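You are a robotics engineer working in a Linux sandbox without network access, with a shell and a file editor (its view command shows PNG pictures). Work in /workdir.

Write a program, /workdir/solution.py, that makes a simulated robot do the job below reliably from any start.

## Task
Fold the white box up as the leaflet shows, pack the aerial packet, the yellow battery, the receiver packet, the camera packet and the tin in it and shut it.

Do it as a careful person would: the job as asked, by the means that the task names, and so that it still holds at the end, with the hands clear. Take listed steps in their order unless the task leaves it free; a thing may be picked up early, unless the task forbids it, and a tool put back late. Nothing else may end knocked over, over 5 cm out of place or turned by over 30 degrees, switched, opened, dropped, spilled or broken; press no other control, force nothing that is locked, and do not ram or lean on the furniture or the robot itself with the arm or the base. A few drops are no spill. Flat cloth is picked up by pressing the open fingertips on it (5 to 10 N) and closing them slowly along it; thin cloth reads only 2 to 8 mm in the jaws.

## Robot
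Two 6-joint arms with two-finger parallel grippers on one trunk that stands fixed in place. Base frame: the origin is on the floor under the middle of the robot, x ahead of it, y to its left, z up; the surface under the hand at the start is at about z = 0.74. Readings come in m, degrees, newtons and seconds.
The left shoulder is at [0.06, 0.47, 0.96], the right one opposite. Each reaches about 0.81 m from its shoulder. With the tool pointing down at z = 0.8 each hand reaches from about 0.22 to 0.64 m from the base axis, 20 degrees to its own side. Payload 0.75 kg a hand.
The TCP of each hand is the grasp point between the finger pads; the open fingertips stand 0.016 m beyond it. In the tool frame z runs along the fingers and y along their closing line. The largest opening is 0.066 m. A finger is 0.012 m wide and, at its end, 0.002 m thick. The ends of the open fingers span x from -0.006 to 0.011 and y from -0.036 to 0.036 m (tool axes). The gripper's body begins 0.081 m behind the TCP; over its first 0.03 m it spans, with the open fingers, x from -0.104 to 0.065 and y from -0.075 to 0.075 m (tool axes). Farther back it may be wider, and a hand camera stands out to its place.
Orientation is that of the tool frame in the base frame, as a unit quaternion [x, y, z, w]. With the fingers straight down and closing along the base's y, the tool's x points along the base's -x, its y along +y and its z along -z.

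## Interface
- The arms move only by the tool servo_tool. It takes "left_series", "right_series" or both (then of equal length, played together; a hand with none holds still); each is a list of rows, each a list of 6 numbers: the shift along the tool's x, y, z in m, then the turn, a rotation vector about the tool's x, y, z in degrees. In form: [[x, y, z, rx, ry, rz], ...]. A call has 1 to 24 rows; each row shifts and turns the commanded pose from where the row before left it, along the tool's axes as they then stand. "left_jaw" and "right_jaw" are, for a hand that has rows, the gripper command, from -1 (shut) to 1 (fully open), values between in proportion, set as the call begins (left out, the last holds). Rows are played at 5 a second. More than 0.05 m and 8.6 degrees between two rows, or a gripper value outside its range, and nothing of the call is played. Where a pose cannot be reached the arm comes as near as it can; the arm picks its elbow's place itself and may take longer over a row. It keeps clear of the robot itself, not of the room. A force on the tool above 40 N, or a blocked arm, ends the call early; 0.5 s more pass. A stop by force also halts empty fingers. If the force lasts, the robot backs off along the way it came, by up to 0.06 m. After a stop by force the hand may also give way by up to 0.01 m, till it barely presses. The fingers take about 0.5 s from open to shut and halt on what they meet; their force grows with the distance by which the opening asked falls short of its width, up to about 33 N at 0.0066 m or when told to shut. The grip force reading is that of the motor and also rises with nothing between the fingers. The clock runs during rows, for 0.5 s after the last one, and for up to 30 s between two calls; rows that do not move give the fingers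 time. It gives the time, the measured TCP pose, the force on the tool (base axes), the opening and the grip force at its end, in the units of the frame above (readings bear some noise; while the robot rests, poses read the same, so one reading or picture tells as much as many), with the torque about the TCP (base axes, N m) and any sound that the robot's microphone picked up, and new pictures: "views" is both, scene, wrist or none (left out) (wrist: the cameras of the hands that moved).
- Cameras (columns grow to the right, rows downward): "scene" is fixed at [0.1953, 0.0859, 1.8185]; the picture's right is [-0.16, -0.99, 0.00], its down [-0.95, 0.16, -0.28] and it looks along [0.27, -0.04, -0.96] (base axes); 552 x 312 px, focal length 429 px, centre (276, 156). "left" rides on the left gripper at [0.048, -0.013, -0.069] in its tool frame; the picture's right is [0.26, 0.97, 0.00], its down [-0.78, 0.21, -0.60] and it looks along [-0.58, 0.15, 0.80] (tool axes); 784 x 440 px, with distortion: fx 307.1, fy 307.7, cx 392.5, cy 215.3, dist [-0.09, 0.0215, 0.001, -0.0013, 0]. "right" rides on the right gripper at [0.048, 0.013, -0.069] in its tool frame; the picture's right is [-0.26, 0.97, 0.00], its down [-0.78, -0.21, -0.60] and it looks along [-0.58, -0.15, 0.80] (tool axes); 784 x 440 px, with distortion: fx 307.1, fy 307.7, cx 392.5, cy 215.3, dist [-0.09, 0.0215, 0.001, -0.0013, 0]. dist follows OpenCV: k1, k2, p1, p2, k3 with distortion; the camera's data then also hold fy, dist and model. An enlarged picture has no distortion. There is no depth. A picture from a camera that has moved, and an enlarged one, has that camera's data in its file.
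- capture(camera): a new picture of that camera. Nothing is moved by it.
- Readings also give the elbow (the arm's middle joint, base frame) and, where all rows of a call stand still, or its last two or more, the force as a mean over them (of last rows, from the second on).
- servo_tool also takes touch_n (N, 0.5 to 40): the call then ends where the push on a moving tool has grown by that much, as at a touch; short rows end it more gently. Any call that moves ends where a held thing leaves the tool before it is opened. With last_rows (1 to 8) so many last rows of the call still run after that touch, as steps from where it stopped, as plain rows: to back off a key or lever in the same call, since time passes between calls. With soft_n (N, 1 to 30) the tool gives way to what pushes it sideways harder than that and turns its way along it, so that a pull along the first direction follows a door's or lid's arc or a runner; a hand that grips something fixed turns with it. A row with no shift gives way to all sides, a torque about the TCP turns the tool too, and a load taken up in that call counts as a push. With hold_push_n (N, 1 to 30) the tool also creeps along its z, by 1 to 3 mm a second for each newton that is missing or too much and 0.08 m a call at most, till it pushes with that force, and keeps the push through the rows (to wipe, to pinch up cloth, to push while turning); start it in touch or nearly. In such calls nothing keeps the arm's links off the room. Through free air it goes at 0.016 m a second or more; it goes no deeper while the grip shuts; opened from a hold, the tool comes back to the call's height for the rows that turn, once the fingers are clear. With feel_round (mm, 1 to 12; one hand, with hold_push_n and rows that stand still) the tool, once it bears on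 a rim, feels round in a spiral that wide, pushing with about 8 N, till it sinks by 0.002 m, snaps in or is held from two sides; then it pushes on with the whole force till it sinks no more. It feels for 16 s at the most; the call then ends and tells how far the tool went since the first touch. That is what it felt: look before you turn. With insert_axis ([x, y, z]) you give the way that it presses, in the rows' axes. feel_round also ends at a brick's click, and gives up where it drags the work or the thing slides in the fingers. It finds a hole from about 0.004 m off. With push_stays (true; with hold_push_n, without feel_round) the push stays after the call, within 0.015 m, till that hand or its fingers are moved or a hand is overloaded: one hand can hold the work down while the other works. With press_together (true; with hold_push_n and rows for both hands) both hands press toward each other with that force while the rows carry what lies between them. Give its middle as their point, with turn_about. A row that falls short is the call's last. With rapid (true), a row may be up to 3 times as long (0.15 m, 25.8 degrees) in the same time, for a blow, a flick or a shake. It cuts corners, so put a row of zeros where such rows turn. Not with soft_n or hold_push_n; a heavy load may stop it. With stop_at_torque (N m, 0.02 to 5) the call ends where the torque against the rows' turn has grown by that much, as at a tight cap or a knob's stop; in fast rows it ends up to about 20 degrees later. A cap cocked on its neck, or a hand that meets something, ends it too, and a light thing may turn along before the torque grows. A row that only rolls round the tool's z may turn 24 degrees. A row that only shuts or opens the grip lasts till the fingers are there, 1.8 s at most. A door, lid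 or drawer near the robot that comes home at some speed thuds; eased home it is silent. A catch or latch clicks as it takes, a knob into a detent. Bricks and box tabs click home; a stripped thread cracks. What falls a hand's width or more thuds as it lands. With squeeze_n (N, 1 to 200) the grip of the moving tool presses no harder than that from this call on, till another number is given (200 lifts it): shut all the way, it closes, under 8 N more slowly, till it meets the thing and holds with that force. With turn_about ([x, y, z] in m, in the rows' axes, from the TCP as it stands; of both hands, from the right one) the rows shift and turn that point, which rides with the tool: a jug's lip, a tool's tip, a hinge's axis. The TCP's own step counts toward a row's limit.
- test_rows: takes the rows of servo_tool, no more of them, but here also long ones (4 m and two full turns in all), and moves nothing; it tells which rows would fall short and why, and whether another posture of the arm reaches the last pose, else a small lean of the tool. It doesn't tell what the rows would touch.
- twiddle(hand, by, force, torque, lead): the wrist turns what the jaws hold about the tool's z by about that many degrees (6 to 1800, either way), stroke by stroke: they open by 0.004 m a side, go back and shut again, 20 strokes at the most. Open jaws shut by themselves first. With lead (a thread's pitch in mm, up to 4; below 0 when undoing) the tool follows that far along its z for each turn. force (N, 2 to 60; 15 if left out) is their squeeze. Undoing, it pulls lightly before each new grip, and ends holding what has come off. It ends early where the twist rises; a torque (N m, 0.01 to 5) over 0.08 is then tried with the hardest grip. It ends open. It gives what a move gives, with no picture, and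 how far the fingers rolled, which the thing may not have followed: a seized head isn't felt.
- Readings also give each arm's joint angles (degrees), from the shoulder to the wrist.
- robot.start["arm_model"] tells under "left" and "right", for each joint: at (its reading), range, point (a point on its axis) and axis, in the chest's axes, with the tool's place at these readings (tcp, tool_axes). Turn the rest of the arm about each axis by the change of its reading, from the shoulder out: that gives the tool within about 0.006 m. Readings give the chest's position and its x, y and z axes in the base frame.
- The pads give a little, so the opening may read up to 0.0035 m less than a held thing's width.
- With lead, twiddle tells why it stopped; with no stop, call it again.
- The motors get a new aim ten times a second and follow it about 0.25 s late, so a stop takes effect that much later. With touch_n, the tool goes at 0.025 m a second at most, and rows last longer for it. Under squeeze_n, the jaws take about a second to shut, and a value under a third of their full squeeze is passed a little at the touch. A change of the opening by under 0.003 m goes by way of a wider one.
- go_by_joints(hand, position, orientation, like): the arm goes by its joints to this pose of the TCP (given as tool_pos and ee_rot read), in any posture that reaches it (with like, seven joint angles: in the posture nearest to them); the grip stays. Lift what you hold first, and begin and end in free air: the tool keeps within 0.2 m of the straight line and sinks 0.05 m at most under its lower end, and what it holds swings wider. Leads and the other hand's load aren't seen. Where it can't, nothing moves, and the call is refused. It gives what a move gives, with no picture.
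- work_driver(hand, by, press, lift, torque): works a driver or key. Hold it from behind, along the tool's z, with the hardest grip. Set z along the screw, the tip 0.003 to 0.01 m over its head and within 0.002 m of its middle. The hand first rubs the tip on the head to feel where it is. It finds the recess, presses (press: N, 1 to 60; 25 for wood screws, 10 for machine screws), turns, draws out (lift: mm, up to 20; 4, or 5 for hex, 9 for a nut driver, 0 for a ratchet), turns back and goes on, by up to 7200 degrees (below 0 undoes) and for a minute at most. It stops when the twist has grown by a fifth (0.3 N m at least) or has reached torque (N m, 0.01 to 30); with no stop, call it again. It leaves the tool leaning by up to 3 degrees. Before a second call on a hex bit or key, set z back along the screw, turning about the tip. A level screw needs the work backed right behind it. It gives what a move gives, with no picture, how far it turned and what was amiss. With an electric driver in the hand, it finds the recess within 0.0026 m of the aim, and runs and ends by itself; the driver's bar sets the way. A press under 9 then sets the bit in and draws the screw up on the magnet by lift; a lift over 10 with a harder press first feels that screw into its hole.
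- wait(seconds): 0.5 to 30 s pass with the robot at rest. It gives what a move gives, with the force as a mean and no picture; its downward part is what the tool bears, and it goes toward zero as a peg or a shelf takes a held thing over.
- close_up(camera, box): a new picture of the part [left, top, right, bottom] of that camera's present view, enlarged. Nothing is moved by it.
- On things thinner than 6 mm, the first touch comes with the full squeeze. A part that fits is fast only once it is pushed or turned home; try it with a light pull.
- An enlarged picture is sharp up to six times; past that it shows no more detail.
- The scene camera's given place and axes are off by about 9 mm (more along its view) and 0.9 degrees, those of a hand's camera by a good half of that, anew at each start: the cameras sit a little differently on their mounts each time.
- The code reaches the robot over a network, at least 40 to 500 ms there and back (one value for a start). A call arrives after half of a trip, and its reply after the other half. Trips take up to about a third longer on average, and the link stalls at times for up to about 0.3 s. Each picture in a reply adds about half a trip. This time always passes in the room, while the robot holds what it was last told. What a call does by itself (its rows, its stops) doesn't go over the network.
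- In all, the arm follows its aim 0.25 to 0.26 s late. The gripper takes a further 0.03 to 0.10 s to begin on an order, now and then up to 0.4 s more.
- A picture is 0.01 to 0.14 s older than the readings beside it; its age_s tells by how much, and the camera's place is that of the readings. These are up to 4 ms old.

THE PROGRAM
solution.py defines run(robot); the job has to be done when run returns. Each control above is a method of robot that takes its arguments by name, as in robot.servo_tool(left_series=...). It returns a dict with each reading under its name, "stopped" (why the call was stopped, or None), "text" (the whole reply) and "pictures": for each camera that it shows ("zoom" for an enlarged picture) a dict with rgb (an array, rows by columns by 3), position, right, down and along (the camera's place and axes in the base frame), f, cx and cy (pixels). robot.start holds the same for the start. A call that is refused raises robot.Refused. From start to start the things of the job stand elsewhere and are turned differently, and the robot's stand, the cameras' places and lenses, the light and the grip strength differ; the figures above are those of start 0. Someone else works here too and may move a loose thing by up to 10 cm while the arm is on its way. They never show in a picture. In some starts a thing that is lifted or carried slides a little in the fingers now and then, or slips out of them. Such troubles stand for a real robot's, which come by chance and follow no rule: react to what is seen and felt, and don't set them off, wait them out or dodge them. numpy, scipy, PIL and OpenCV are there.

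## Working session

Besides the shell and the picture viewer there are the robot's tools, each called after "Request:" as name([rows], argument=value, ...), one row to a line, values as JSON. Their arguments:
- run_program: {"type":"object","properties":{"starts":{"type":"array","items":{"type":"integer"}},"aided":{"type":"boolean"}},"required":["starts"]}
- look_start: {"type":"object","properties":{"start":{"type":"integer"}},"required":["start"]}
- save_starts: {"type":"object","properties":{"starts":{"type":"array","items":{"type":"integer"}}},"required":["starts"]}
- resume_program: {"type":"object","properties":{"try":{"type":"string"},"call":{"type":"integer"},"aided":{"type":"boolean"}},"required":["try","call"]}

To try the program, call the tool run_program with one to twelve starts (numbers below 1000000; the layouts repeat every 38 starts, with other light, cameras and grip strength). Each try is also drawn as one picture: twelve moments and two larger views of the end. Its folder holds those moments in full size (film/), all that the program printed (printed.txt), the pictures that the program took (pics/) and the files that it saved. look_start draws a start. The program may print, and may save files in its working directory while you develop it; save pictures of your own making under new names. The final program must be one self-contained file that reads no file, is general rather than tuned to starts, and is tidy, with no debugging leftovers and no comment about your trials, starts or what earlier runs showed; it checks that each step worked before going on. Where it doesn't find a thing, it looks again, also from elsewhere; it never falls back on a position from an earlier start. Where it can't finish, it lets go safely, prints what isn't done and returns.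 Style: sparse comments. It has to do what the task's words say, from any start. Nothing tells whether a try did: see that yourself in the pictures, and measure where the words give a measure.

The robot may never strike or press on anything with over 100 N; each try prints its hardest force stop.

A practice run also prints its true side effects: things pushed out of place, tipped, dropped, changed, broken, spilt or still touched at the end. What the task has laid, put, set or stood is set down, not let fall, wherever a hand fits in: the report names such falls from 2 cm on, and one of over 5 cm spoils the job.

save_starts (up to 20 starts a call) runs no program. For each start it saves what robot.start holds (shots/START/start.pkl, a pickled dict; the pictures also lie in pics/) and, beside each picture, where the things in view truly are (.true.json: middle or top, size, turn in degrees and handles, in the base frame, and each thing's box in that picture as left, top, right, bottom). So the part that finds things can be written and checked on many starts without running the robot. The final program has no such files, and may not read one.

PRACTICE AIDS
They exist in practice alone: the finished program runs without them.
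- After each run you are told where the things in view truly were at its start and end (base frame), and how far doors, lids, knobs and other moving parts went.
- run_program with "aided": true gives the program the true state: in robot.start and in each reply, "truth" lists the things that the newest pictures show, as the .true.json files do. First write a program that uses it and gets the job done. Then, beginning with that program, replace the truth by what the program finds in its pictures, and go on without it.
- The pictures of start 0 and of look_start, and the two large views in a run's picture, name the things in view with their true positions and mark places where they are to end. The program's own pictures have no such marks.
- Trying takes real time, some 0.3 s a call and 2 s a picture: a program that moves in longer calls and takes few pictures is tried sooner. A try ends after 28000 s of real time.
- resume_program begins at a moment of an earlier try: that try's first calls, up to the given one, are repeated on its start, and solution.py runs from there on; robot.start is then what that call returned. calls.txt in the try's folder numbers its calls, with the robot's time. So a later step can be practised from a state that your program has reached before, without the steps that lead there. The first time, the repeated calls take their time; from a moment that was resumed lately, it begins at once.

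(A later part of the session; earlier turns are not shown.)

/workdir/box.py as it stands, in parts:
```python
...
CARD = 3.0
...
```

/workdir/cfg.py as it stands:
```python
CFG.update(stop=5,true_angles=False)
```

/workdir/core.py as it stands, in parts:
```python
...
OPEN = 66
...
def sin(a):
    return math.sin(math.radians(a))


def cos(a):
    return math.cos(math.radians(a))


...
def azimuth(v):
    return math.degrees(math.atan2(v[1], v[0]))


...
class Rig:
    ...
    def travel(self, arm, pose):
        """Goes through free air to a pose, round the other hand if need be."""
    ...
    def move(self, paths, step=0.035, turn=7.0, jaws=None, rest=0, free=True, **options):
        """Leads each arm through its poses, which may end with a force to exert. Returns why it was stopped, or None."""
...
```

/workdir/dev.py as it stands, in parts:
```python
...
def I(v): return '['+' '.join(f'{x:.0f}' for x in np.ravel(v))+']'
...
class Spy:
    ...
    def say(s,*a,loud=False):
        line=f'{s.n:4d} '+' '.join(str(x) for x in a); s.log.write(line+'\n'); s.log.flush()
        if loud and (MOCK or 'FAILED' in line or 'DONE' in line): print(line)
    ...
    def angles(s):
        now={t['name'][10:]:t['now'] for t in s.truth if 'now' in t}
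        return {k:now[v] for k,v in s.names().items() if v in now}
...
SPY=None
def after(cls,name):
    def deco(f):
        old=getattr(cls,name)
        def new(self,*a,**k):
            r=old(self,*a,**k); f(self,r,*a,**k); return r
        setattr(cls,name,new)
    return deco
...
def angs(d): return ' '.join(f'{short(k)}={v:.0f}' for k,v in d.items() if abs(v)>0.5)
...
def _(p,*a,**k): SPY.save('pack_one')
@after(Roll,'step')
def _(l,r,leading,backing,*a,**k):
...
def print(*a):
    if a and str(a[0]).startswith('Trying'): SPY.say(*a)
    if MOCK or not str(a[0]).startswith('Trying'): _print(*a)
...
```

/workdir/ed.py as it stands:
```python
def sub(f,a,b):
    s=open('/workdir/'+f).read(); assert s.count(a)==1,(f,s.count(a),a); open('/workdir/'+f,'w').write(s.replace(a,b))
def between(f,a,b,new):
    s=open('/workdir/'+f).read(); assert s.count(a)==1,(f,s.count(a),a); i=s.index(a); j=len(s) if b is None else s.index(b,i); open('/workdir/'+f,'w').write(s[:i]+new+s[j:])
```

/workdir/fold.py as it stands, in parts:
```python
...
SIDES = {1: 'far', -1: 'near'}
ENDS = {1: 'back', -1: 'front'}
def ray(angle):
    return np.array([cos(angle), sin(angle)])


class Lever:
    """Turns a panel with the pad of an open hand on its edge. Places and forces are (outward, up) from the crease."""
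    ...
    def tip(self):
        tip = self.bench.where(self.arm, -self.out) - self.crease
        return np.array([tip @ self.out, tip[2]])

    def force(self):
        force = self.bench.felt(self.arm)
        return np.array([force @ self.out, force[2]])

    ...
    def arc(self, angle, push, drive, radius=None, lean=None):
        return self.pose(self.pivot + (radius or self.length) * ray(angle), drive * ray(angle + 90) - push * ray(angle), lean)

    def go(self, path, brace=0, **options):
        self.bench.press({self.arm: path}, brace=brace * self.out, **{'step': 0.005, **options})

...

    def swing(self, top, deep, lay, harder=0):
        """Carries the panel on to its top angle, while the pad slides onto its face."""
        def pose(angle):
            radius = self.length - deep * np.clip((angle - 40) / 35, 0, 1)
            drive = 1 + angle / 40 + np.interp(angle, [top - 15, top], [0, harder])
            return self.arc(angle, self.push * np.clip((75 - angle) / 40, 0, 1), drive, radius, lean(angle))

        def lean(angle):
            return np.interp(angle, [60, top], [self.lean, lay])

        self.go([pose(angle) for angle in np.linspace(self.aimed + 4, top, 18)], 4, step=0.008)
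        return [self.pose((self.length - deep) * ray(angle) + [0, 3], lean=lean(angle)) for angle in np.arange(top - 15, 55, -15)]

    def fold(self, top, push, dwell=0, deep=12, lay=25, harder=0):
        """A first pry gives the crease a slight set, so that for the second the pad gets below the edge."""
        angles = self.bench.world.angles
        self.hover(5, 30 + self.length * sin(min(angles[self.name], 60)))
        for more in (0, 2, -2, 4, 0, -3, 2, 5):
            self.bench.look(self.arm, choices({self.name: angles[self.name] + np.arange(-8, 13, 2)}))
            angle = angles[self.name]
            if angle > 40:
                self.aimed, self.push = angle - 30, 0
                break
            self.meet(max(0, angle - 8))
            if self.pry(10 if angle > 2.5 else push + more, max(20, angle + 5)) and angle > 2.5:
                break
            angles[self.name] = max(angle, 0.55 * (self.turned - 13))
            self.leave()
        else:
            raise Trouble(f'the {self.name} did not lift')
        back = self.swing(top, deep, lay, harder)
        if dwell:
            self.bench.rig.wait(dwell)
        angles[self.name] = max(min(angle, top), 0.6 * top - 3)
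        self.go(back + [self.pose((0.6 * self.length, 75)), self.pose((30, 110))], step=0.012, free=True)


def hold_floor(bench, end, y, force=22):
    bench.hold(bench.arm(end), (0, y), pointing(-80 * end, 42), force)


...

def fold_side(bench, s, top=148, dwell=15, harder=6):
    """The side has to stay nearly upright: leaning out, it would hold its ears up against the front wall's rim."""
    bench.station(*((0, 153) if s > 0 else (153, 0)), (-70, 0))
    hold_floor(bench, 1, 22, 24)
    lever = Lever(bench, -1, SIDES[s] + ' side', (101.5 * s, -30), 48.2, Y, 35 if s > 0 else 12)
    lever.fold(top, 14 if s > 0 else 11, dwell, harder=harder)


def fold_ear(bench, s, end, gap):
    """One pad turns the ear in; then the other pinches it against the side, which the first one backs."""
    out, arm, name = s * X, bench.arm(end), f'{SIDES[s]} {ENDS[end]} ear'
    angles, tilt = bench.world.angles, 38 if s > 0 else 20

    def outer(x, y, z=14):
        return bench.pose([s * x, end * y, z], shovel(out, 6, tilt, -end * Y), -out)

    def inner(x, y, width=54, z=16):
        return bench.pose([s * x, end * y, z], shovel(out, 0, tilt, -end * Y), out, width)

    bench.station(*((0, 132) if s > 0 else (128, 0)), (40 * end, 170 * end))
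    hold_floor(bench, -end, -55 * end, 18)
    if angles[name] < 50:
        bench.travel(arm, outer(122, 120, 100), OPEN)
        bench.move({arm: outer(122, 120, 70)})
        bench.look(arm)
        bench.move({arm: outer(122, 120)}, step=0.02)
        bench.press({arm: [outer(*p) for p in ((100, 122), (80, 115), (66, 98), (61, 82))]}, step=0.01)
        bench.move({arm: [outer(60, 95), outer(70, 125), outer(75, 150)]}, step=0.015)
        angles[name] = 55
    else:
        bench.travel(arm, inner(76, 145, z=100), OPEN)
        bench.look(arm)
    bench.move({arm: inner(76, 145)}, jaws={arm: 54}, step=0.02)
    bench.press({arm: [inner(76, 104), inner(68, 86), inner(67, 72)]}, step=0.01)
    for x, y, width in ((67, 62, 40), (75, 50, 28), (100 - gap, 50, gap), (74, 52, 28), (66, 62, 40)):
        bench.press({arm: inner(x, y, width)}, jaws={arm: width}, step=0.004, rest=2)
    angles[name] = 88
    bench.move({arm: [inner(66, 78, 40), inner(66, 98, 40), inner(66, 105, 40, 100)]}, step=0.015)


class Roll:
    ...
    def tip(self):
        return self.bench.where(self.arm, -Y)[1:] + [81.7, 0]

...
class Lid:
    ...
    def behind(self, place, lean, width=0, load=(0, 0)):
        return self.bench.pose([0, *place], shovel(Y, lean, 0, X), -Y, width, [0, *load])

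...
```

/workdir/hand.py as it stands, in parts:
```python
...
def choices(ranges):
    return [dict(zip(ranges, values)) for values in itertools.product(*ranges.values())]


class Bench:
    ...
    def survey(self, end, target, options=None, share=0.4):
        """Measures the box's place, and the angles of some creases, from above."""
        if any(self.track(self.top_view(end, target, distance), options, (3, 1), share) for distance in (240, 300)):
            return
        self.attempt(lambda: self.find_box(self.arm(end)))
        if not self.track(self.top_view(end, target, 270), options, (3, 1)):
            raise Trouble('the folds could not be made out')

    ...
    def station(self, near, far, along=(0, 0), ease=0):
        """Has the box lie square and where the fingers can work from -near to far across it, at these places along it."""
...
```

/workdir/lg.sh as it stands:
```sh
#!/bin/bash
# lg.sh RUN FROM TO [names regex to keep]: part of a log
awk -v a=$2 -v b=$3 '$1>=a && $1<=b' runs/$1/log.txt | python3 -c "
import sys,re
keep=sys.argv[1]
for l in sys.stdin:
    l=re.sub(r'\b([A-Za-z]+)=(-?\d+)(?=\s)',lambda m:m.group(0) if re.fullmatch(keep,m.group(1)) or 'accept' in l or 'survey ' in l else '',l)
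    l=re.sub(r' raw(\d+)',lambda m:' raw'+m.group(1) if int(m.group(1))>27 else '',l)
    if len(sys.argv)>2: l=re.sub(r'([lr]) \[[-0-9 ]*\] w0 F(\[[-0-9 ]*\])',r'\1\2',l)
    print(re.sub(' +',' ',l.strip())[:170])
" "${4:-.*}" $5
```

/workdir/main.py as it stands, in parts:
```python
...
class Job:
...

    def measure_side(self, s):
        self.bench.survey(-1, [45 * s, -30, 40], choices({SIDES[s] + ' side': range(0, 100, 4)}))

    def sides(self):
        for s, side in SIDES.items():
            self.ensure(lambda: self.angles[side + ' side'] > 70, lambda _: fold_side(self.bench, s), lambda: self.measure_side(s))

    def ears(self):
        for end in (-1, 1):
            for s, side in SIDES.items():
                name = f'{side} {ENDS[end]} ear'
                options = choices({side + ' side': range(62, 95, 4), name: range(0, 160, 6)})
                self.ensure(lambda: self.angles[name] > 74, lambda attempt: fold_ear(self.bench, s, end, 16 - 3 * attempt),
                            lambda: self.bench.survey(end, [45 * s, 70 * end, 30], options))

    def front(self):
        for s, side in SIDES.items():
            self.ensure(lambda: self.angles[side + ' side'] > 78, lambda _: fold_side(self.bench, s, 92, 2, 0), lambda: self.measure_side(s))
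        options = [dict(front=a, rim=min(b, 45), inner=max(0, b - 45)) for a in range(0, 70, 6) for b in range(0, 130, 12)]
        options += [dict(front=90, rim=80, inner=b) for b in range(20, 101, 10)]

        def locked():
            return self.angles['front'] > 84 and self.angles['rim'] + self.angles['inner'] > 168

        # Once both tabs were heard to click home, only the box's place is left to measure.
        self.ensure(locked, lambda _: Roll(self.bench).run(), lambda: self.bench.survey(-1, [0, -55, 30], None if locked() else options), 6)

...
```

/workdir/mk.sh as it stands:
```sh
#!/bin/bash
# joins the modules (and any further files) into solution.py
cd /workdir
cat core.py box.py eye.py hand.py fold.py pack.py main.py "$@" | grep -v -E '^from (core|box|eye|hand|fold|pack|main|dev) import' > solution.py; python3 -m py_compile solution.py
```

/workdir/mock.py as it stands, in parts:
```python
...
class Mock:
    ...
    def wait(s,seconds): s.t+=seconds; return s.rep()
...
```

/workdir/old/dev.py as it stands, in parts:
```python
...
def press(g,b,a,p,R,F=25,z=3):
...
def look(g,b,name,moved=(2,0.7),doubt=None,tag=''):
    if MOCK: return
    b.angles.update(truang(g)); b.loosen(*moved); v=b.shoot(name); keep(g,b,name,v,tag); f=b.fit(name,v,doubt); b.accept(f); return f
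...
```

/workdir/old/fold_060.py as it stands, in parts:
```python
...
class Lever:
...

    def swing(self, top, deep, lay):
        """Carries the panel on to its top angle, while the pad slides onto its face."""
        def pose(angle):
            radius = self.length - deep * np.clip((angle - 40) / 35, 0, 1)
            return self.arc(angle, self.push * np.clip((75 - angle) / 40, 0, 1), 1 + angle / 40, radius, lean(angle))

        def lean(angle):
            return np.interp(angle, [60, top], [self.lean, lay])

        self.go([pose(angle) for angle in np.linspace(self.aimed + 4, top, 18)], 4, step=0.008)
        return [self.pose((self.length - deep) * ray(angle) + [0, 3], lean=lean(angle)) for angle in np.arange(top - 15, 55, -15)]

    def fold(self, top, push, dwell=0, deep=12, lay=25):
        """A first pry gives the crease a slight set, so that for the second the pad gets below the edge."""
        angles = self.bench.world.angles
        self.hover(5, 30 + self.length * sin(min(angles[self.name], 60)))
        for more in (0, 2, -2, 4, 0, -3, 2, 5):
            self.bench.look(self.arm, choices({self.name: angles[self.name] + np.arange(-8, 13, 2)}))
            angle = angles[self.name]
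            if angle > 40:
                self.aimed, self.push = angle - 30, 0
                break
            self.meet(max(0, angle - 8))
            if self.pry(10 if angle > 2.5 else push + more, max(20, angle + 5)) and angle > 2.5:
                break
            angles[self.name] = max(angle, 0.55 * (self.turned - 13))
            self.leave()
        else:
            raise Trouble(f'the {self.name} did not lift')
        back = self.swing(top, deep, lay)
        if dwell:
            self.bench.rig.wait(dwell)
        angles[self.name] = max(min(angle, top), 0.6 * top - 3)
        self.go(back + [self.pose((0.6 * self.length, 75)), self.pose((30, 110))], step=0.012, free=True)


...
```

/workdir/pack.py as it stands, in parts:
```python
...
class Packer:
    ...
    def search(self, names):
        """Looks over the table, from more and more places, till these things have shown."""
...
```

```bash
cd /workdir && for s in 16 14 5; do echo == $s; grep -E "survey |Trying|!!|TRACK|==" runs/061_start$s/log.txt | cut -c1-130 | head -22; done; grep -n "def scan" -A48 eye.py
```

```text
== 16
   0 == find the blank and the things t=0
  40 == make room for the folding t=48
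  68 == fold the sides up t=82
 134 survey FS=91(92) 
 271 survey NS=89(90) 
 271 == turn the ears in t=354
 298 !! stopped in row 3 (right hand): the force on the tool passed its limit at 49 N (the readings are from
 298 Trying again: stopped in row 3 (right hand): the force on the tool passed its limit at 49 N (the readings are from after the 
 305 survey FS=79(79) FFE=29(-27) <<<
 328   TRACK FAILED
 331 survey FS=83(83) FFE=95 
 370 survey NS=86(87) NFE=86(87) 
 383   TRACK FAILED
 383 Trying again: the box is not where it was
 390 survey FS=83(83) FBE=30(-27) <<<
 398   TRACK FAILED
 398 Trying again: the box is not where it was
 405 survey FS=83(83) FBE=30(-27) <<<
 413   TRACK FAILED
 413 Trying again: the box is not where it was
 420 survey FS=83(83) FBE=29(-27) <<<
 428   TRACK FAILED
== 14
   0 == find the blank and the things t=0
  48 == make room for the folding t=80
  75 == fold the sides up t=125
 135 survey FS=94(94) 
 243 survey NS=88(89) 
 243 == turn the ears in t=423
 269 survey FS=93(94) FFE=100(-83) <<<
 290 survey NS=85(86) NFE=88(88) 
 330 survey FS=96(94) FBE=4(-83) <<<
 368 survey FS=93(94) FBE=90(-84) <<<
 389 survey NS=85(86) NBE=89(88) 
 389 == lock the front wall t=724
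 440 Trying again: the inner wall is stuck
 441 !! stopped in row 2 (right hand): the force on the tool passed its limit at 41 N (the readings are from
 448 survey front=51(52) rim=45(40) inner=4(8) <<<
 470 Trying again: the inner wall is stuck
 471 !! stopped in row 1 (right hand): the force on the tool passed its limit at 43 N (the readings are from
 478 survey front=51(52) rim=45(41) inner=5(9) <<<
 496 !! stopped in row 2 (right hand): the force on the tool passed its limit at 41 N (the readings are from
 496 Trying again: stopped in row 2 (right hand): the force on the tool passed its limit at 41 N (the readings are from after the 
 504 survey front=52(52) rim=45(41) inner=4(10) <<<
 522 Trying again: the inner wall is stuck
== 5
   0 == find the blank and the things t=0
  44 == make room for the folding t=51
  59 !! stopped in row 3 (right hand): the held thing left the tool; the commanded pose is now the measured 
 117 == fold the sides up t=133
 205 survey FS=88(89) 
 340 Trying again: the near side did not lift
 348 survey NS=1(0) 
 449 survey NS=90(90) 
 449 == turn the ears in t=521
 489 survey FS=86(87) FFE=84(84) 
 496 !! stopped in row 3 (right hand): the force on the tool passed its limit at 40 N (the readings are from
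 496 Trying again: stopped in row 3 (right hand): the force on the tool passed its limit at 40 N (the readings are from after the 
 503 survey NS=79(80) NFE=-0(-20) <<<
 512 !! stopped in row 3 (right hand): the force on the tool passed its limit at 47 N (the readings are from
 512 Trying again: stopped in row 3 (right hand): the force on the tool passed its limit at 47 N (the readings are from after the 
 519 survey NS=78(79) NFE=-1(-20) <<<
 528 !! stopped in row 3 (right hand): the force on the tool passed its limit at 47 N (the readings are from
 528 Trying again: stopped in row 3 (right hand): the force on the tool passed its limit at 47 N (the readings are from after the 
 535 survey NS=77(78) NFE=-0(-20) <<<
 545 !! stopped in row 3 (right hand): the force on the tool passed its limit at 47 N (the readings are from
 545 Trying again: stopped in row 3 (right hand): the force on the tool passed its limit at 47 N (the readings are from after the 
 552 survey NS=77(78) NFE=-0(-20) <<<
437:    def scan(self, view, options):
438-        """The fit for the best of some options for crease angles; those near what was expected count a little more."""
439-        def surprise(angles):
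440-            return 0.08 * sum(abs(angles[name] - self.angles[name]) for name in names)
441-
442-        names, balls = list(options[0]), self.other_hand(view)
443-        fixed = self.fit(view, skip=names)
444-        if fixed.count < 30:
445-            fixed = self.fit(view, dict.fromkeys(names, 4))
446-        options = options + [{name: self.angles[name] for name in names}]
447-        best = sorted(options, key=lambda o: surprise(o) - Edges(view, fixed.pose, {**self.angles, **o}, balls).support())[:3]
448-        fits = [self.fit(view, dict.fromkeys(names, 3), option, fixed.pose) for option in best]
449-        return max(fits, key=lambda fit: fit.edges.support(1.5) - surprise(fit.angles))
450-
451-    def accept(self, fit):
452-        self.state, self.cover = self.state + fit.change[:15], fit.cover[:15, :15]
453-        self.angles.update(fit.angles)
454-        for side, arm in self.rig.arms.items():
455-            arm.correct(self.state[self.PARTS[side]])
456-
457-    def search(self, view):
458-        """Where the box seems to lie in a wide view, whatever was thought before."""
459-        pose, masks = self.camera(view), view.masks(self.tints[view.side])
460-        shapes = [shape @ self.mirror for shape in outlines(self.angles).values()]
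461-        white, brown = (from_above(view, pose, masks[k]) for k in ('white', 'table'))
462-        rough = match_outline(white, brown, shapes, pose[0], self.origin, range(-90, 90, 6))
463-        return match_outline(white, brown, shapes, pose[0], np.r_[rough[:2], TABLE * 1000], rough[2] + np.arange(-4, 5, 2))
464-
465-    def footprint(self, place, margin):
466-        """The cells of the table within a margin of the box, if it lay at this place."""
467-        mask = np.ones(GRID.shape[:2], np.uint8)
468-        for shape in outlines(self.angles).values():
469-            corners = (shape @ (rz(place[2]) @ self.mirror).T)[:, :2] + place[:2] - GRID[0, 0, :2]
470-            cv2.fillPoly(mask, [np.round(corners[:, ::-1] / CELL).astype(np.int32)], 0)
471-        return cv2.distanceTransform(mask, cv2.DIST_L2, 5) * CELL < margin
472-
473-    def leaflet_foot(self, view):
474-        """Points (base frame) of the near edge of what is white behind the flat blank."""
475-        white = from_above(view, self.camera(view), view.masks(self.tints[view.side])['white'])
476-        white &= ~self.footprint(self.place, 18) & (GRID[..., 0] > 470) & (abs(GRID[..., 1]) < 450)
477-        white = cv2.morphologyEx(white.astype(np.uint8), cv2.MORPH_OPEN, np.ones((3, 3), np.uint8))
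478-        _, labels, stats, _ = cv2.connectedComponentsWithStats(white)
479-        white = (white > 0) & (stats[labels, cv2.CC_STAT_AREA] > 150)
480-        columns = np.flatnonzero(white.any(0))
481-        return GRID[white.argmax(0)[columns], columns, :2]
482-
483-    def spot_things(self, view):
484-        """The things that show whole in a picture."""
485-        pose, masks, seen = self.camera(view), view.masks(self.tints[view.side]), {}
```

```bash
cd /workdir && n=$(grep -n "survey FS.*FFE" runs/061_start10/log.txt | head -1 | awk '{print $2}'); ./lg.sh 061_start10 $((n-16)) $((n+24)) 'NS|FS|NFE|FFE' h | grep -v -E "shot|accept|CK|hold" | sed 's/^\([0-9]*\) [lr]\[[-0-9 ]*\] | /\1 /' | cut -c1-100; grep -E "pry near side" runs/061_start5/log.txt runs/061_start16/log.txt runs/061_start17/log.txt | cut -d: -f2 | cut -c1-70
```

```text
209 r [94 -118 27] w66 F[-2 -1 1] NS=88 FS=80 FFE=-20
210 r [23 -77 12] w66 F[-4 -3 1] NS=88 FS=85 FFE=100
211 r [38 -143 15] w66 F[5 1 -3] NS=88 FS=85 FFE=50
212 r [101 -142 21] w54 F[-5 -2 3] NS=88 FS=85 FFE=50
213 r [95 -69 18] w54 F[-5 -4 3] NS=88 FS=85 FFE=114
214 r [87 -58 16] w40 F[4 2 -3] NS=88 FS=85 FFE=127
215 r [92 -46 19] w28 F[-5 -3 2] NS=88 FS=89 FFE=149
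216 r [93 -46 18] w16 F[-3 -3 1] NS=88 FS=95 FFE=161
217 r [89 -46 18] w28 F[5 2 -2] NS=88 FS=90 FFE=146
218 r [89 -58 17] w40 F[5 2 -2] NS=88 FS=88 FFE=130
219 r [87 -101 101] w40 F[-1 -0 -3] NS=88 FS=88 FFE=85
221 r [55 -93 182] w66 F[-4 -3 -1] NS=88 FS=88 FFE=85
223 survey FS=88(88) FFE=84(85)
225 l[-1 -0 16] NS=88 FS=88 FFE=85
227 r [-89 -115 76] w66 F[1 0 2] NS=88 NFE=-15 FS=88
230 r [-90 -116 19] w66 F[1 -0 3] NS=88 NFE=-15 FS=88
231 r [-30 -81 16] w66 F[-4 -4 1] NS=89 NFE=102 FFE=85
232 r [-45 -148 16] w66 F[2 2 -2] NS=88 NFE=51 FS=88
233 r [-101 -140 19] w54 F[3 3 -3] NS=88 NFE=51 FS=88
234 r [-93 -68 18] w54 F[-3 -3 0] NS=86 NFE=115 FS=88
235 r [-87 -57 19] w40 F[-2 -4 0] NS=84 NFE=127 FS=88
236 r [-90 -46 18] w28 F[-2 -5 1] NS=88 NFE=147 FS=88
237 r [-95 -44 17] w16 F[2 0 2] NS=94 NFE=165 FS=88
238 r [-90 -47 18] w28 F[-1 -1 -1] NS=85 NFE=147 FS=88
239 r [-85 -56 17] w40 F[4 3 -4] NS=85 NFE=128 FS=88
240 r [-89 -100 100] w40 F[-1 -0 -3] NS=85 NFE=88 FS=88
242 r [-34 -93 182] w66 F[-3 -5 -1] NS=85 NFE=88 FS=88 FFE=85
244 survey NS=84(85) NFE=87(88)
247 l[-0 -1 -3] NS=85 NFE=88 FS=88 FFE=85
 226 pry near side (11, 20) False turned 9 push 11 FS=89 FBE=-19
 242 pry near side (13, 20) False turned 11 push 13 FS=89 FBE=-19
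 257 pry near side (9, 20) False turned 10 push 8 FS=89 FBE=-19
 275 pry near side (15, 20) False turned 11 push 15 front=1 FS=88 FBE=
 291 pry near side (11, 20) False turned 13 push 11 front=1 FS=88 FBE=
 305 pry near side (8, 20) True turned 23 push 7 front=1 FS=88 FBE=-19
 322 pry near side (13, 20) False turned 13 push 13 front=1 FS=88 FBE=
 339 pry near side (16, 20) True turned 21 push 15 front=1 FS=88 FBE=-
 372 pry near side (11, 20) False turned 12 push 12 front=1 FS=88 FBE=
 390 pry near side (13, 20) False turned 14 push 13 front=1 FS=88 FBE=
 408 pry near side (9, 20) False turned 16 push 8 front=1 NS=1 FS=88 F
 427 pry near side (15, 20) True turned 26 push 13 front=1 NS=26 FS=88
 443 pry near side (10, 20) True turned 20 push 11 front=1 NS=28 FS=88
 176 pry near side (11, 20) False turned 14 push 11 FS=92 FBE=-30
 194 pry near side (13, 20) False turned 17 push 14 NS=1 FS=92 FBE=-30
 211 pry near side (9, 20) False turned 15 push 8 NS=2 FS=92 FBE=-30
 229 pry near side (15, 20) False turned 14 push 14 NS=2 FS=92 FBE=-30
 248 pry near side (11, 20) True turned 20 push 12 NS=21 FS=92 FBE=-30
 265 pry near side (10, 20) True turned 24 push 12 NS=29 FS=92 FBE=-30
 293 pry near side (11, 20) False turned 12 push 11 FS=88 FBE=-16
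 310 pry near side (13, 20) False turned 15 push 13 FS=88 FBE=-16
 330 pry near side (9, 20) True turned 25 push 9 NS=25 FS=88 FFE=-16 F
 346 pry near side (10, 20) True turned 23 push 9 NS=28 FS=88 FFE=-16 
```

```bash
cd /workdir && cat > pr.py <<'EOF'
# pry outcomes per panel: pr.py RUNGLOB
import sys,glob,re,collections
for run in sorted(glob.glob('runs/'+sys.argv[1])):
    out=collections.OrderedDict()
    for l in open(run+'/log.txt'):
        m=re.search(r'pry ([a-z ]+) \((\d+), ([\d.]+|np\S*)\) (\w+) turned (-?\d+)',l)
        if m: out.setdefault(m.group(1),[]).append(m.group(5)+'*'*(m.group(4)=='True'))
    print(run[5:].replace('_start',':'),' | '.join(''.join(w[0] for w in k.split()).upper()*(' ' in k)+k*(' ' not in k)+' '+','.join(v) for k,v in out.items()))
EOF
python3 pr.py '05[78]*'; python3 pr.py '061*'; ./lg.sh 061_start5 213 243 'NS' h | cut -c1-80
```

```text
057:0 FS 21*,23* | NS 8,22*,22* | front 30 | FW 23*,22* | NW 21*,25* | flap 20*,23* | lid 32*
057:1 FS 27*,25* | NS 18,24* | front 25 | FW 19,25*,21* | NW 14,21*,22* | flap 21*,22* | lid 33*
057:13 FS 22*,22* | NS 21*,25* | front 30 | FW 23*,24* | NW 28*
057:20 FS 22*,24* | NS 23*,24* | front 18,19 | FW 22*,23* | NW 21*,24* | flap 15,20,23* | lid 32*
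057:24 FS 24*,21* | NS 21*,24* | front 21,21 | FW 24*,22* | NW 20*,21* | flap 21*,22* | lid 32*
057:26 FS 23*,25* | NS 22*,23* | front 19,15,29
057:31 FS 14,24*,23* | NS 11,17,20*,21* | front 25 | FW 25*,22*
057:33 FS 24*,20* | NS 22*,24* | front 28 | FW 27*,20* | NW 22*,21* | flap 23*,23* | lid 32*
058:10 FS 13,19,26* | NS 7,11,16,21* | front 18,15,30 | FW 24*,25* | NW 16,21* | flap 15,13,12,18,16,21*,22* | lid 34*
058:11 FS 21*,25* | NS 11,22*,22* | front 25 | FW 21*,25*,23* | NW 21*,23* | flap 24*,22* | lid 33*
058:12 FS 21*,23* | NS 21*,23* | front 24 | FW 26*,21* | NW 24*,21* | flap 21*,22* | lid 33*
058:13 FS 22*,23* | NS 21*,21* | front 29 | FW 23*,23* | NW 22*,23* | flap 13,14,21*,23* | lid 31*
058:2 FS 15,22*,22* | NS 15,24*,26* | front 15,15,30
058:26 FS 25*,24* | NS 24*,25* | front 15,15,29
058:3 FS 21*,24* | NS 18,20* | front 24 | FW 20*,21* | NW 20*,22* | flap 25*,22* | lid 32*
058:30 FS 22*,21* | NS 22*,23* | front 30 | FW 28*,24* | NW 21*,23* | flap 24*,22* | lid 33*
058:5 FS 17,22*,20* | NS 12,26*,25* | front 24
058:6 FS 24*,23* | NS 15,14,16,12,10,38*,21* | front 25 | FW 25*,23* | NW 21*,25* | flap 13,22*,21* | lid 32*
058:7 FS 24*,23* | NS 16,22*,22* | front 19,10,20,22 | FW 24*,20* | NW 22*,22* | flap 13,16,15,22*,22* | lid 32*
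058:8 FS 21*,28* | NS 12,14,19,24* | front 26 | FW 15,15,21*,22* | NW 13,22*,22* | flap 10,23*,25* | lid 33*
061:10 FS 25*,21* | NS 21* | front 26
061:14 FS 25*,21* | NS 18,18,14,9,21*,23* | front 31
061:15 FS 20*,21* | NS 30*,20* | front 24
061:16 FS 20*,22* | NS 14,17,15,14,20*,24*
061:17 FS 22*,21* | NS 12,15,25*,23* | front 25
061:2 FS 14,24*,24* | NS 18,23*
061:26 FS 21*,22* | NS 13,16,13,22*,21*
061:30 FS 25*,22* | NS 16,21*,24* | front 25
061:5 FS 12,25*,20* | NS 9,11,10,11,13,23*,13,21*,12,14,16,26*,20*
061:8 FS 24*,23* | NS 25*,24* | front 19,26
213 shot r fold_side/fold/look true
213 accept 0.87 146 place [394.8 -69.7 -2.7] err [ 0.8 -3.7 0.3] NS=1(0)
214 l[-2 -1 23] | r [-121 -28 11] w66 F[0 0 3]
215 l[-1 -2 24] | r [-120 -22 11] w66 F[-1 -2 2]
216 l[-0 -3 23] | r [-122 -23 8] w66 F[0 0 2]
217 l[-1 -2 24] | r [-120 -24 7] w66 F[-1 -1 5]
218 l[-1 -4 23] | r [-120 -24 7] w66 F[-3 -4 5]
219 l[-0 -5 22] | r [-121 -24 6] w66 F[-4 -8 21]
220 l[6 -4 22] | r [-117 -25 7] w66 F[-13 -4 -1]
221 l[5 -3 22] | r [-116 -25 8] w66 F[-13 -5 -2] NS=1
222 l[4 -2 24] | r [-116 -25 8] w66 F[-10 -3 -4] NS=1
223 l[6 -4 23] | r [-116 -25 8] w66 F[-9 2 -5] NS=2
224 l[8 -6 21] | r [-115 -25 12] w66 F[-11 2 -6] NS=6
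225 l[8 -5 22] | r [-115 -26 14] w66 F[-10 2 -6] NS=9
226 l[9 -8 20] | r [-99 -28 22] w66 F[-0 -0 -4]
226 pry near side (11, 20) False turned 9 push 11
227 l[-2 0 27] raw28 | r [-123 -27 31] w66 F[0 -0 -4]
229 shot r fold_side/fold/look true
229 accept 0.87 147 place [395.8 -68.5 -2. ] err [ 0.8 -3.5 -0. ] NS=1(0)
230 l[-2 -1 27] raw28 | r [-121 -22 16] w66 F[-3 -4 2]
231 l[-2 -1 27] raw28 | r [-121 -25 10] w66 F[0 0 3]
232 l[-2 -1 28] raw29 | r [-120 -24 10] w66 F[-2 -3 3]
233 l[-1 -2 27] raw28 | r [-120 -24 7] w66 F[-3 -3 2]
234 l[-2 -1 27] raw28 | r [-120 -25 6] w66 F[-1 -1 2]
235 l[5 -6 23] | r [-117 -25 6] w66 F[-11 -3 4]
236 l[6 -5 24] | r [-116 -25 7] w66 F[-13 -2 -3]
237 l[6 -4 24] | r [-116 -25 7] w66 F[-11 -0 -4] NS=1
238 l[7 -4 24] | r [-116 -25 9] w66 F[-12 1 -5] NS=3
239 l[7 -5 23] | r [-116 -25 11] w66 F[-13 1 -6] NS=5
240 l[7 -3 24] | r [-115 -26 13] w66 F[-13 2 -6] NS=8
241 l[8 -4 23] | r [-115 -26 15] w66 F[-13 3 -7] NS=11
242 l[8 -1 26] raw29 | r [-94 -31 24] w66 F[0 0 -4]
242 pry near side (13, 20) False turned 11 push 13
243 l[-2 -3 27] | r [-124 -27 35] w66 F[1 1 -5]
```

```bash
cd /workdir && python3 - <<'EOF'
from ed import *
between('fold.py','    def swing(self','    def fold(self','''    def swing(self, top, deep, lay):
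        """Carries the panel on to its top angle, while the pad slides onto its face."""
        def pose(angle):
            radius = self.length - deep * np.clip((angle - 40) / 35, 0, 1)
            return self.arc(angle, self.push * np.clip((75 - angle) / 40, 0, 1), 1 + angle / 40, radius, lean(angle))

        def lean(angle):
            return np.interp(angle, [60, top], [self.lean, lay])

        self.go([pose(angle) for angle in np.linspace(self.aimed + 4, top, 18)], 4, step=0.008)
        return [self.pose((self.length - deep) * ray(angle) + [0, 3], lean=lean(angle)) for angle in np.arange(top - 15, 55, -15)]

    def bear_down(self, top, deep, lay, wanted):
        """Leans on the panel a little more at a time, till it has the wanted angle."""
        for drive in 1 + top / 40 + np.arange(1, 9):
            self.bench.rig.wait(1.5)
            if azimuth(self.tip() - [0, CARD / 2]) + 2.4 > wanted:
                return
            self.go(self.arc(top, 0, drive, self.length - deep, lay), 4)

''')
sub('fold.py',"deep=12, lay=25, harder=0):","deep=12, lay=25, wanted=None):")
sub('fold.py',"        back = self.swing(top, deep, lay, harder)\n","        back = self.swing(top, deep, lay)\n        if wanted:\n            self.bear_down(top, deep, lay, wanted)\n")
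sub('fold.py',"max(min(angle, top), 0.6 * top - 3)","max(min(angle, top), 0.6 * (wanted or top) - 2)")
between('fold.py','def fold_side(','def fold_ear','''def fold_side(bench, s, top=141, wanted=144):
    """The side has to stay nearly upright: leaning out, it would hold its ears up against the front wall's rim."""
    bench.station(*((0, 153) if s > 0 else (153, 0)), (-70, 0))
    hold_floor(bench, 1, 22, 24)
    lever = Lever(bench, -1, SIDES[s] + ' side', (101.5 * s, -30), 48.2, Y, 35 if s > 0 else 25)
    lever.fold(top, 14, 8, wanted=wanted)
    if wanted:
        bench.world.angles.update({f'{SIDES[s]} {end} ear': -12 for end in ENDS.values()})


''')
sub('main.py',"fold_side(self.bench, s, 92, 2, 0)","fold_side(self.bench, s, 92, None)")
between('fold.py',"    bench.station(*((0, 132)","        angles[name] = 55",'''    behind = [(101.5 - 42 * sin(angle), 78.3 + 42 * cos(angle)) for angle in np.linspace(min(angles[name], -4) - 26, 0, 4)]
    reach = max(behind)[0] + 8
    bench.station(*((0, reach) if s > 0 else (reach, 0)), (40 * end, 170 * end))
    hold_floor(bench, -end, -55 * end, 18)
    if angles[name] < 50:
        bench.travel(arm, outer(*behind[0], 100), OPEN)
        bench.move({arm: outer(*behind[0], 70)})
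        bench.look(arm)
        bench.move({arm: outer(*behind[0])}, step=0.02)
        bench.press({arm: [outer(*p) for p in behind[1:] + [(80, 115), (66, 98), (61, 82)]]}, step=0.01)
        bench.move({arm: [outer(60, 95), outer(70, 125), outer(75, 150)]}, step=0.015)
''')
sub('fold.py',"((67, 62, 40), (75, 50, 28), (100 - gap, 50, gap), (74, 52, 28), (66, 62, 40))","((67, 62, 36), (75, 50, 26), (100 - gap, 50, gap), (74, 52, 26), (66, 62, 36))")
between('main.py',"    def measure_side(self, s):","    def sides(self):",'''    def measure_side(self, s):
        side, ears = SIDES[s] + ' side', [f'{SIDES[s]} {end} ear' for end in ENDS.values()]
        options = choices({side: range(0, 100, 4)})
        if max(self.angles[ear] for ear in ears) < 20:
            options = [{**option, **dict.fromkeys(ears, ear * (option[side] > 60))} for option in options for ear in (-4, -14, -26)]
        self.bench.survey(-1, [45 * s, -30, 40], options)

''')
sub('main.py',"name: range(0, 160, 6)})","name: range(-90, 160, 6)})")
sub('dev.py',"@after(Roll,'step')","""@after(Lever,'bear_down')
def _(l,r,*a): SPY.say('bear',l.name,f'{azimuth(l.tip()-[0,1.5])+2.4:.1f}',I(l.force()),angs(SPY.angles()))
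@after(Roll,'step')""")
EOF
./mk.sh dev.py; python3 mock.py 2 24 12 26 14 2>&1 | tail -12 | cut -c1-200
```

```text
  26: call 253 right ['platform -6'] ['fold_side:140', 'fold:111', 'meet:51']
  26: call 256 right ['platform -5'] ['fold_side:140', 'fold:111', 'meet:57']
  26: call 257 right ['platform -3'] ['fold_side:140', 'fold:112', 'pry:64']
  26: call 264 right ['platform 2'] ['fold_side:140', 'fold:115', 'leave:78']
  26: call 281 right ['singular [56 23 121 -40 4 1]'] ['attempt:138', 'fold_side:140', 'fold:124']
  14: call 156 right ['singular [54 26 119 -83 3 40]'] ['fold_side:140', 'fold:118', 'swing:90']
  14: call 159 right ['singular [53 25 118 -14 5 -28]'] ['attempt:138', 'fold_side:140', 'fold:124']
2 calls 683 time 1016 pictures 54 cpu 13 ['no truth for yellow battery', 'no truth for yellow battery'] transfers 6
24 calls 713 time 1055 pictures 55 cpu 20 ['no truth for tin', 'no truth for tin'] transfers 7
12 calls 710 time 1052 pictures 55 cpu 23 [] transfers 7
26 calls 899 time 1325 pictures 70 cpu 31 [] transfers 9
14 calls 678 time 1010 pictures 52 cpu 15 [] transfers 6
```

```bash
cd /workdir && cat pack.py
```

```text
from fold import *

# ---------------------------------------------------------------- the things

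SLOTS = {'aerial packet': (-7, 0), 'yellow battery': (56, -25), 'receiver packet': (-56, -29), 'camera packet': (-56, 36),
         'tin': (56, 42)}


class Packer:
    """Finds, moves and packs the things. Places are in the base frame, in millimetres."""

    def __init__(self, bench):
        self.bench, self.world, self.things = bench, bench.world, bench.world.things

    def note(self, view):
        seen = self.world.spot_things(view)
        self.things.update(seen)
        return seen

    def search(self, names):
        """Looks over the table, from more and more places, till these things have shown."""
        bench, missing = self.bench, set(names)
        for x, y in ((430, 330), (430, 130), (540, 250), (340, 420), (520, 430), (330, 200), (560, 80), (330, 540)):
            for arm in sorted(bench.rig.arms.values(), key=lambda a: sum(SIGN[a.side] * self.things[k].centre[1]
                                                                         for k in missing if k in self.things)):
                if missing:
                    bench.park(bench.other(arm))
                    bench.attempt(lambda: missing.difference_update(self.note(bench.wide_view(arm, (x, -y * SIGN[arm.side])))))
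        if missing:
            raise Trouble('not found: ' + ', '.join(missing))

    def close_look(self, arm, name, toward):
        """Whether the thing shows near its place; a second look leans away, as glare may hide it."""
        bench, centre = self.bench, self.things[name].centre
        outward = np.cross(rz(bench.bearing(arm, centre)) @ X, Z)
        bench.park(bench.other(arm))
        for lean in (0, 22):
            bench.travel(arm, bench.gaze(arm, centre, 200, lambda more: spin(outward, lean + more) @ pointing(toward, 0)), OPEN)
            view = bench.shoot(arm)
            if abs(self.world.to_box(centre)[:2]).max() < 100 and self.world.angles['front'] > 45:
                bench.track(view)
            if name in self.note(view):
                return True
        return False

    def obstacles(self, name):
        points = [thing.edges() for other, thing in self.things.items() if other != name]
        card = np.vstack([np.linspace(shape, np.roll(shape, 1, 0), 20).reshape(-1, 3) for shape in outlines(self.world.angles).values()])
        points += [self.world.to_base(card[card[:, 2] > 20])]
        points += [np.c_[self.bench.leaflet[::4] + [0.3 * h, 0], np.full(len(self.bench.leaflet[::4]), 1000 * TABLE + h)]
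                   for h in range(0, 260, 25)]
        return np.vstack(points)

    @staticmethod
    def grasp(centre, height, toward, tilt):
        R = pointing(toward, tilt)
        tip = centre + rz(toward) @ [8 * sin(tilt), 0, 6.5 - height / 2 + 5 * abs(sin(tilt))]
        return tip / 1000 - R @ TIP, R

    @staticmethod
    def cost(arm, pose, width, obstacles):
        if not all(within_reach(arm.side, (pose[0] + height * Z, pose[1]), 32) for height in (0, 0.075)):
            return np.inf
        q, balls = inverse(arm.side, pose), 1000 * hull(arm.side, pose, width / 1000)
        room = (np.linalg.norm(balls[:, None, :3] - obstacles, axis=2) - balls[:, 3:]).min()
        stand = (np.hypot(np.maximum(balls[:, 0] - 175, 0), np.maximum(balls[:, 2] - 835, 0)) - balls[:, 3]).min()
        if room < -7 or stand < 12:
            return np.inf
        return 3 * max(0, 6 - room) + max(0, 48 - q[2]) + max(0, 15 - q[4]) + 0.06 * abs(q[5]) + 0.05 * abs(q[3])

    def plan(self, name, places):
        """The cheapest way to take a thing to one of the places(arm, turn), each a cost, a point and the tool's azimuth."""
        thing, obstacles, best = self.things[name], self.obstacles(name), (np.inf, None)
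        turns = range(0, 360, 20) if thing.round else (0, 180) + (90, 270) * int(thing.size[0] < 56)
        for arm in self.bench.rig.arms.values():
            for turn in turns:
                width = thing.size[1 if turn % 180 == 0 else 0]
                for tilt in (0, 8, 16, 24, 32, 40, 46, -8):
                    take = self.grasp(thing.centre, thing.size[2], thing.yaw + turn, tilt)
                    first, opening = min((self.cost(arm, take, w, obstacles) + 0.4 * (OPEN - w) + 0.3 * abs(tilt), w)
                                         for w in np.minimum(OPEN, width + np.array([40, 22, 12])))
                    for extra, point, toward in places(arm, 0 if thing.round else turn) if first < best[0] else ():
                        if first + extra < best[0]:
                            put = self.grasp(point + thing.size[2] / 2 * Z, thing.size[2], toward, tilt)
                            total = first + extra + self.cost(arm, put, width + 6, obstacles)
                            best = min(best, (total, (arm, turn, take, opening, width, put, point, toward)), key=lambda c: c[0])
        return best[1]

    def carry(self, arm, pose, height):
        poses = [forward(arm.side, q) for q in np.linspace(arm.q, inverse(arm.side, (pose[0] + height * Z, pose[1])), 10)]
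        way = [drawn_in(arm.side, (np.r_[p[:2], pose[0][2] + height], R)) for p, R in poses[1:]]
        return self.bench.rig.move({arm: way}, step=0.03)

    def lower(self, arm, pose):
        """Goes down to a pose or a touch, taking out the arm's error on the way; returns why it was stopped early, or None."""
        rig = self.bench.rig
        for height in (0.026, 0.026, 0.01):
            stop = rig.move({arm: (pose[0] + height * Z, pose[1])}, step=0.015)
            if stop:
                return stop
        free = arm.feel()[2]
        for height in (0.005, 0.002, 0, 0):
            if rig.move({arm: (pose[0] + height * Z, pose[1])}, step=0.003) or arm.feel()[2] > max(free, 0) + 6:
                break
            if arm.pose[0][2] < pose[0][2] + 0.0015:
                break

    def transfer(self, name, places):
        """Looks at a thing closely, takes it and sets it down at one of the places; False if there is no way to."""
        bench, rig = self.bench, self.bench.rig
        for _ in range(4):
            plan = self.plan(name, places)
            if plan is None:
                return False
            before = self.things[name]
            if not self.close_look(plan[0], name, before.yaw + plan[1]):
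                self.search([name])
            elif np.linalg.norm(self.things[name].centre - before.centre) < 30:
                break
        plan = self.plan(name, places)
        if plan is None:
            return False
        arm, turn, take, opening, width, put, point, toward = plan
        thing, height = self.things[name], 0.064 if self.world.angles['front'] > 45 else 0.04
        bench.park(bench.other(arm))
        rig.travel(arm, (take[0] + 0.075 * Z, take[1]))
        bench.move({arm: arm.goal}, jaws={arm: opening}, rest=2)
        stop = self.lower(arm, take) or rig.move({arm: arm.goal}, jaws={arm: 0}, rest=4, free=False)
        if stop or abs(1000 * arm.width - width + 1) > 5:
            raise Trouble(f'the {name} was not gripped')
        stop = rig.move({arm: (take[0] + height * Z, take[1])}, step=0.02) or self.carry(arm, put, height)
        stop = stop or self.lower(arm, put)
        if stop and 1000 * arm.width > width - 8:
            put, point, toward = take, thing.centre - thing.size[2] / 2 * Z, thing.yaw + turn
            rig.move({arm: (np.r_[arm.goal[0][:2], put[0][2] + height], arm.goal[1])}, step=0.02)
            self.carry(arm, put, height)
            self.lower(arm, put)
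        elif 1000 * arm.width < width - 8:
            point = np.r_[1000 * arm.pose[0][:2], 1000 * TABLE]
        self.things[name] = Thing(name, point + thing.size[2] / 2 * Z, toward - turn, thing.size)
        rig.move({arm: arm.goal}, jaws={arm: width + 7}, rest=3, free=False)
        bench.rise(arm, 110)
        if not self.close_look(arm, name, toward):
            self.search([name])
        return True

    def draw_near(self, name):
        """Drags a thing that cannot be gripped toward a shoulder, with a fingertip on its top."""
        bench = self.bench
        arm = min(bench.rig.arms.values(), key=lambda a: np.linalg.norm(1000 * SHOULDER[a.side] - self.things[name].centre))
        bearing = bench.bearing(arm, self.things[name].centre)
        if not self.close_look(arm, name, bearing):
            return self.search([name])
        thing, obstacles = self.things[name], self.obstacles(name)
        for off, tilt in itertools.product((0, 30, -30, 60, -60, 90, -90), (15, 30, 45, 55)):
            R, shifts = pointing(bearing, tilt), np.linspace(0, -50, 6)[:, None] * (rz(bearing + off) @ X)
            way = [((thing.centre + thing.size[2] / 2 * Z + shift) / 1000 - R @ TIP, R) for shift in shifts]
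            swept = np.vstack([thing.edges() + shift for shift in shifts[2:]])
            if np.linalg.norm(swept[:, None] - obstacles, axis=2).min() > 7 and all(self.cost(arm, p, 0, obstacles) < 99 for p in way):
                bench.travel(arm, (way[0][0] + 0.075 * Z, R), 0)
                bench.move({arm: (way[0][0] + 0.008 * Z, R)}, step=0.02)
                bench.press({arm: [(*pose, -7 * Z) for pose in way]})
                thing.centre += shifts[-1]
                return bench.rise(arm, 110)
        raise Trouble(f'the {name} cannot be reached')

    def work_area(self):
        """The cells of the table that the blank and the fingers at its edges will need."""
        world, home = self.world, self.bench.home
        back = home(min(398, self.bench.room_behind([(153, -70), (153, 0), (150, 135), (150, -135)], 35)))
        area = np.any([world.footprint(place, 15) for place in np.linspace(world.place, back, 8)], axis=0)
        area |= world.footprint(back, 48) | world.footprint(home(402), 48)
        across, along = np.moveaxis((GRID[..., :2] - home()[:2]) @ world.mirror[:2, :2], -1, 0)
        return area | (abs(across + 15) < 70) & (along > -290) & (along < 365)

    def in_area(self, area, points):
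        i, j = np.round((points[:, :2] - GRID[0, 0, :2]) / CELL).astype(int).T
        return area[np.clip(i, 0, area.shape[0] - 1), np.clip(j, 0, area.shape[1] - 1)].any()

    def handy(self, arm, point, yaw):
        """Whether a thing that lay so could be taken with the tilt that reaching into the box needs."""
        q = inverse(arm.side, self.grasp(point + 11 * Z, 22, yaw, 28))
        return q is not None and q[4] > 14 and abs(q[3]) < 100

    def table_places(self, name, area):
        """Free spots on either side where a thing may lie with its length toward the shoulder."""
        thing, spots = self.things[name], {}
        others = np.vstack([other.edges() for other in self.things.values() if other is not thing])
        for arm in self.bench.rig.arms.values():
            found = []
            for x, y in ((x, y) for x in range(320, 530, 20) for y in range(260, 490, 20)):
                point = np.array([x, -y * SIGN[arm.side], 1000 * TABLE])
                for yaw in self.bench.bearing(arm, point) + np.array([0, -35, 35]):
                    edges = Thing(name, point, yaw, thing.size).edges()
                    room = np.linalg.norm(edges[:, None, :2] - others[:, :2], axis=2).min()
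                    on_table = edges[:, 0].min() > 280 and edges[:, 0].max() < 565 and abs(edges[:, 1]).max() < 505
                    if room > 14 and on_table and not self.in_area(area, edges) and self.handy(arm, point, yaw):
                        found.append((max(0, 45 - room) + 0.03 * np.linalg.norm(point - thing.centre) + 0.05 * max(0, y - 420), point, yaw))
            spots[arm] = sorted(found, key=lambda c: c[0])[:12]
        return lambda arm, turn: [(cost, point, yaw + turn + flip) for cost, point, yaw in spots[arm] for flip in (0, 180)]

    def slot(self, name):
        x, y = SLOTS[name]
        return np.array([x if name == 'aerial packet' else x * self.world.mirror[1, 1], y, CARD])

    def slot_places(self, name):
        return lambda arm, turn: [(0, self.world.to_base(self.slot(name)), self.world.place[2] + toward)
                                  for toward in (90, -90) if turn % 180 == 0]

    def inside(self, name):
        x, y, _ = self.world.to_box(self.things[name].corners()).T
        return abs(x).max() < 89 and y.min() > -67 and y.max() < 74

    def packed(self, name):
        thing = self.things[name]
        askew = 0 if thing.round else abs(wrap(2 * (thing.yaw - self.world.place[2] - 90))) / 2
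        return self.inside(name) and np.linalg.norm((self.world.to_box(thing.centre) - self.slot(name))[:2]) < 10 and askew < 12

    def clear(self):
        """Lays aside the things that are in the way of the folding."""
        area = self.work_area()
        wider = cv2.dilate(area.astype(np.uint8), np.ones((5, 5), np.uint8)) > 0
        for _ in range(14):
            names = [name for name, thing in self.things.items() if self.in_area(area, thing.edges())]
            if not names:
                return
            self.bench.attempt(lambda: any(self.transfer(k, self.table_places(k, wider)) for k in names) or self.draw_near(names[0]))
        raise Trouble('no room could be made for the folding')

    def pack_one(self, name):
        if not self.transfer(name, self.slot_places(name)):
            if not self.transfer(name, self.table_places(name, self.world.footprint(self.world.place, 45))):
                self.draw_near(name)

    def check(self):
        """Looks into the box, and seeks each thing whose colour is not where it was put."""
        bench, world = self.bench, self.world
        bench.park(bench.arm(1))
        view = bench.top_view(-1, [0, -25, 20], 260)
        bench.track(view)
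        masks, pose = view.masks(world.tints[view.side]), world.camera(view)
        for name, thing in list(self.things.items()):
            rim = thing.centre + (thing.edges() - thing.centre) * [0.7, 0.7, 1]
            if view.sample(masks[name], view.project(rim, pose)).mean() < 0.4:
                arm = bench.arm(1 if self.slot(name)[1] > 0 else -1)
                if not self.close_look(arm, name, world.place[2] + 90 * SIGN[arm.side]):
                    self.search([name])

    def pack(self):
        bench, tries = self.bench, dict.fromkeys(SLOTS, 0)
        bench.insist(lambda: bench.park(*bench.rig.arms.values()))
        bench.insist(lambda: bench.station(0, 0))
        for _ in range(24):
            names = [name for name in SLOTS if not (self.packed(name) or tries[name] > 2 and self.inside(name))]
            if names:
                name = min(names, key=lambda k: (tries[k] > 4, not self.inside(k)))
                tries[name] += 1
                bench.attempt(lambda: self.pack_one(name))
            elif bench.attempt(self.check) and all(map(self.inside, SLOTS)):
                return
        raise Trouble('not all things could be packed')
```

```bash
cd /workdir && sed -i 's/48.2, Y, 35 if s > 0 else 25)/48.2, Y, 35 if s > 0 else 12)/' fold.py && ./mk.sh dev.py; python3 mock.py 2 26 14 30 2>&1 | tail -8 | cut -c1-200
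```

```text
  26: call 253 right ['platform -3'] ['fold_side:140', 'fold:111', 'meet:51']
  26: call 256 right ['platform -5'] ['fold_side:140', 'fold:111', 'meet:57']
  26: call 257 right ['platform -1'] ['fold_side:140', 'fold:112', 'pry:64']
  26: call 264 right ['platform 3'] ['fold_side:140', 'fold:115', 'leave:78']
2 calls 683 time 1016 pictures 54 cpu 15 ['no truth for yellow battery', 'no truth for yellow battery'] transfers 6
26 calls 899 time 1325 pictures 70 cpu 21 [] transfers 9
14 calls 678 time 1010 pictures 52 cpu 21 [] transfers 6
30 calls 714 time 1057 pictures 57 cpu 17 [] transfers 7
```

```bash
cd /workdir && echo "CFG.update(stop=None,true_angles=False)" > cfg.py; ./mk.sh dev.py
```

```text
(no output)
```

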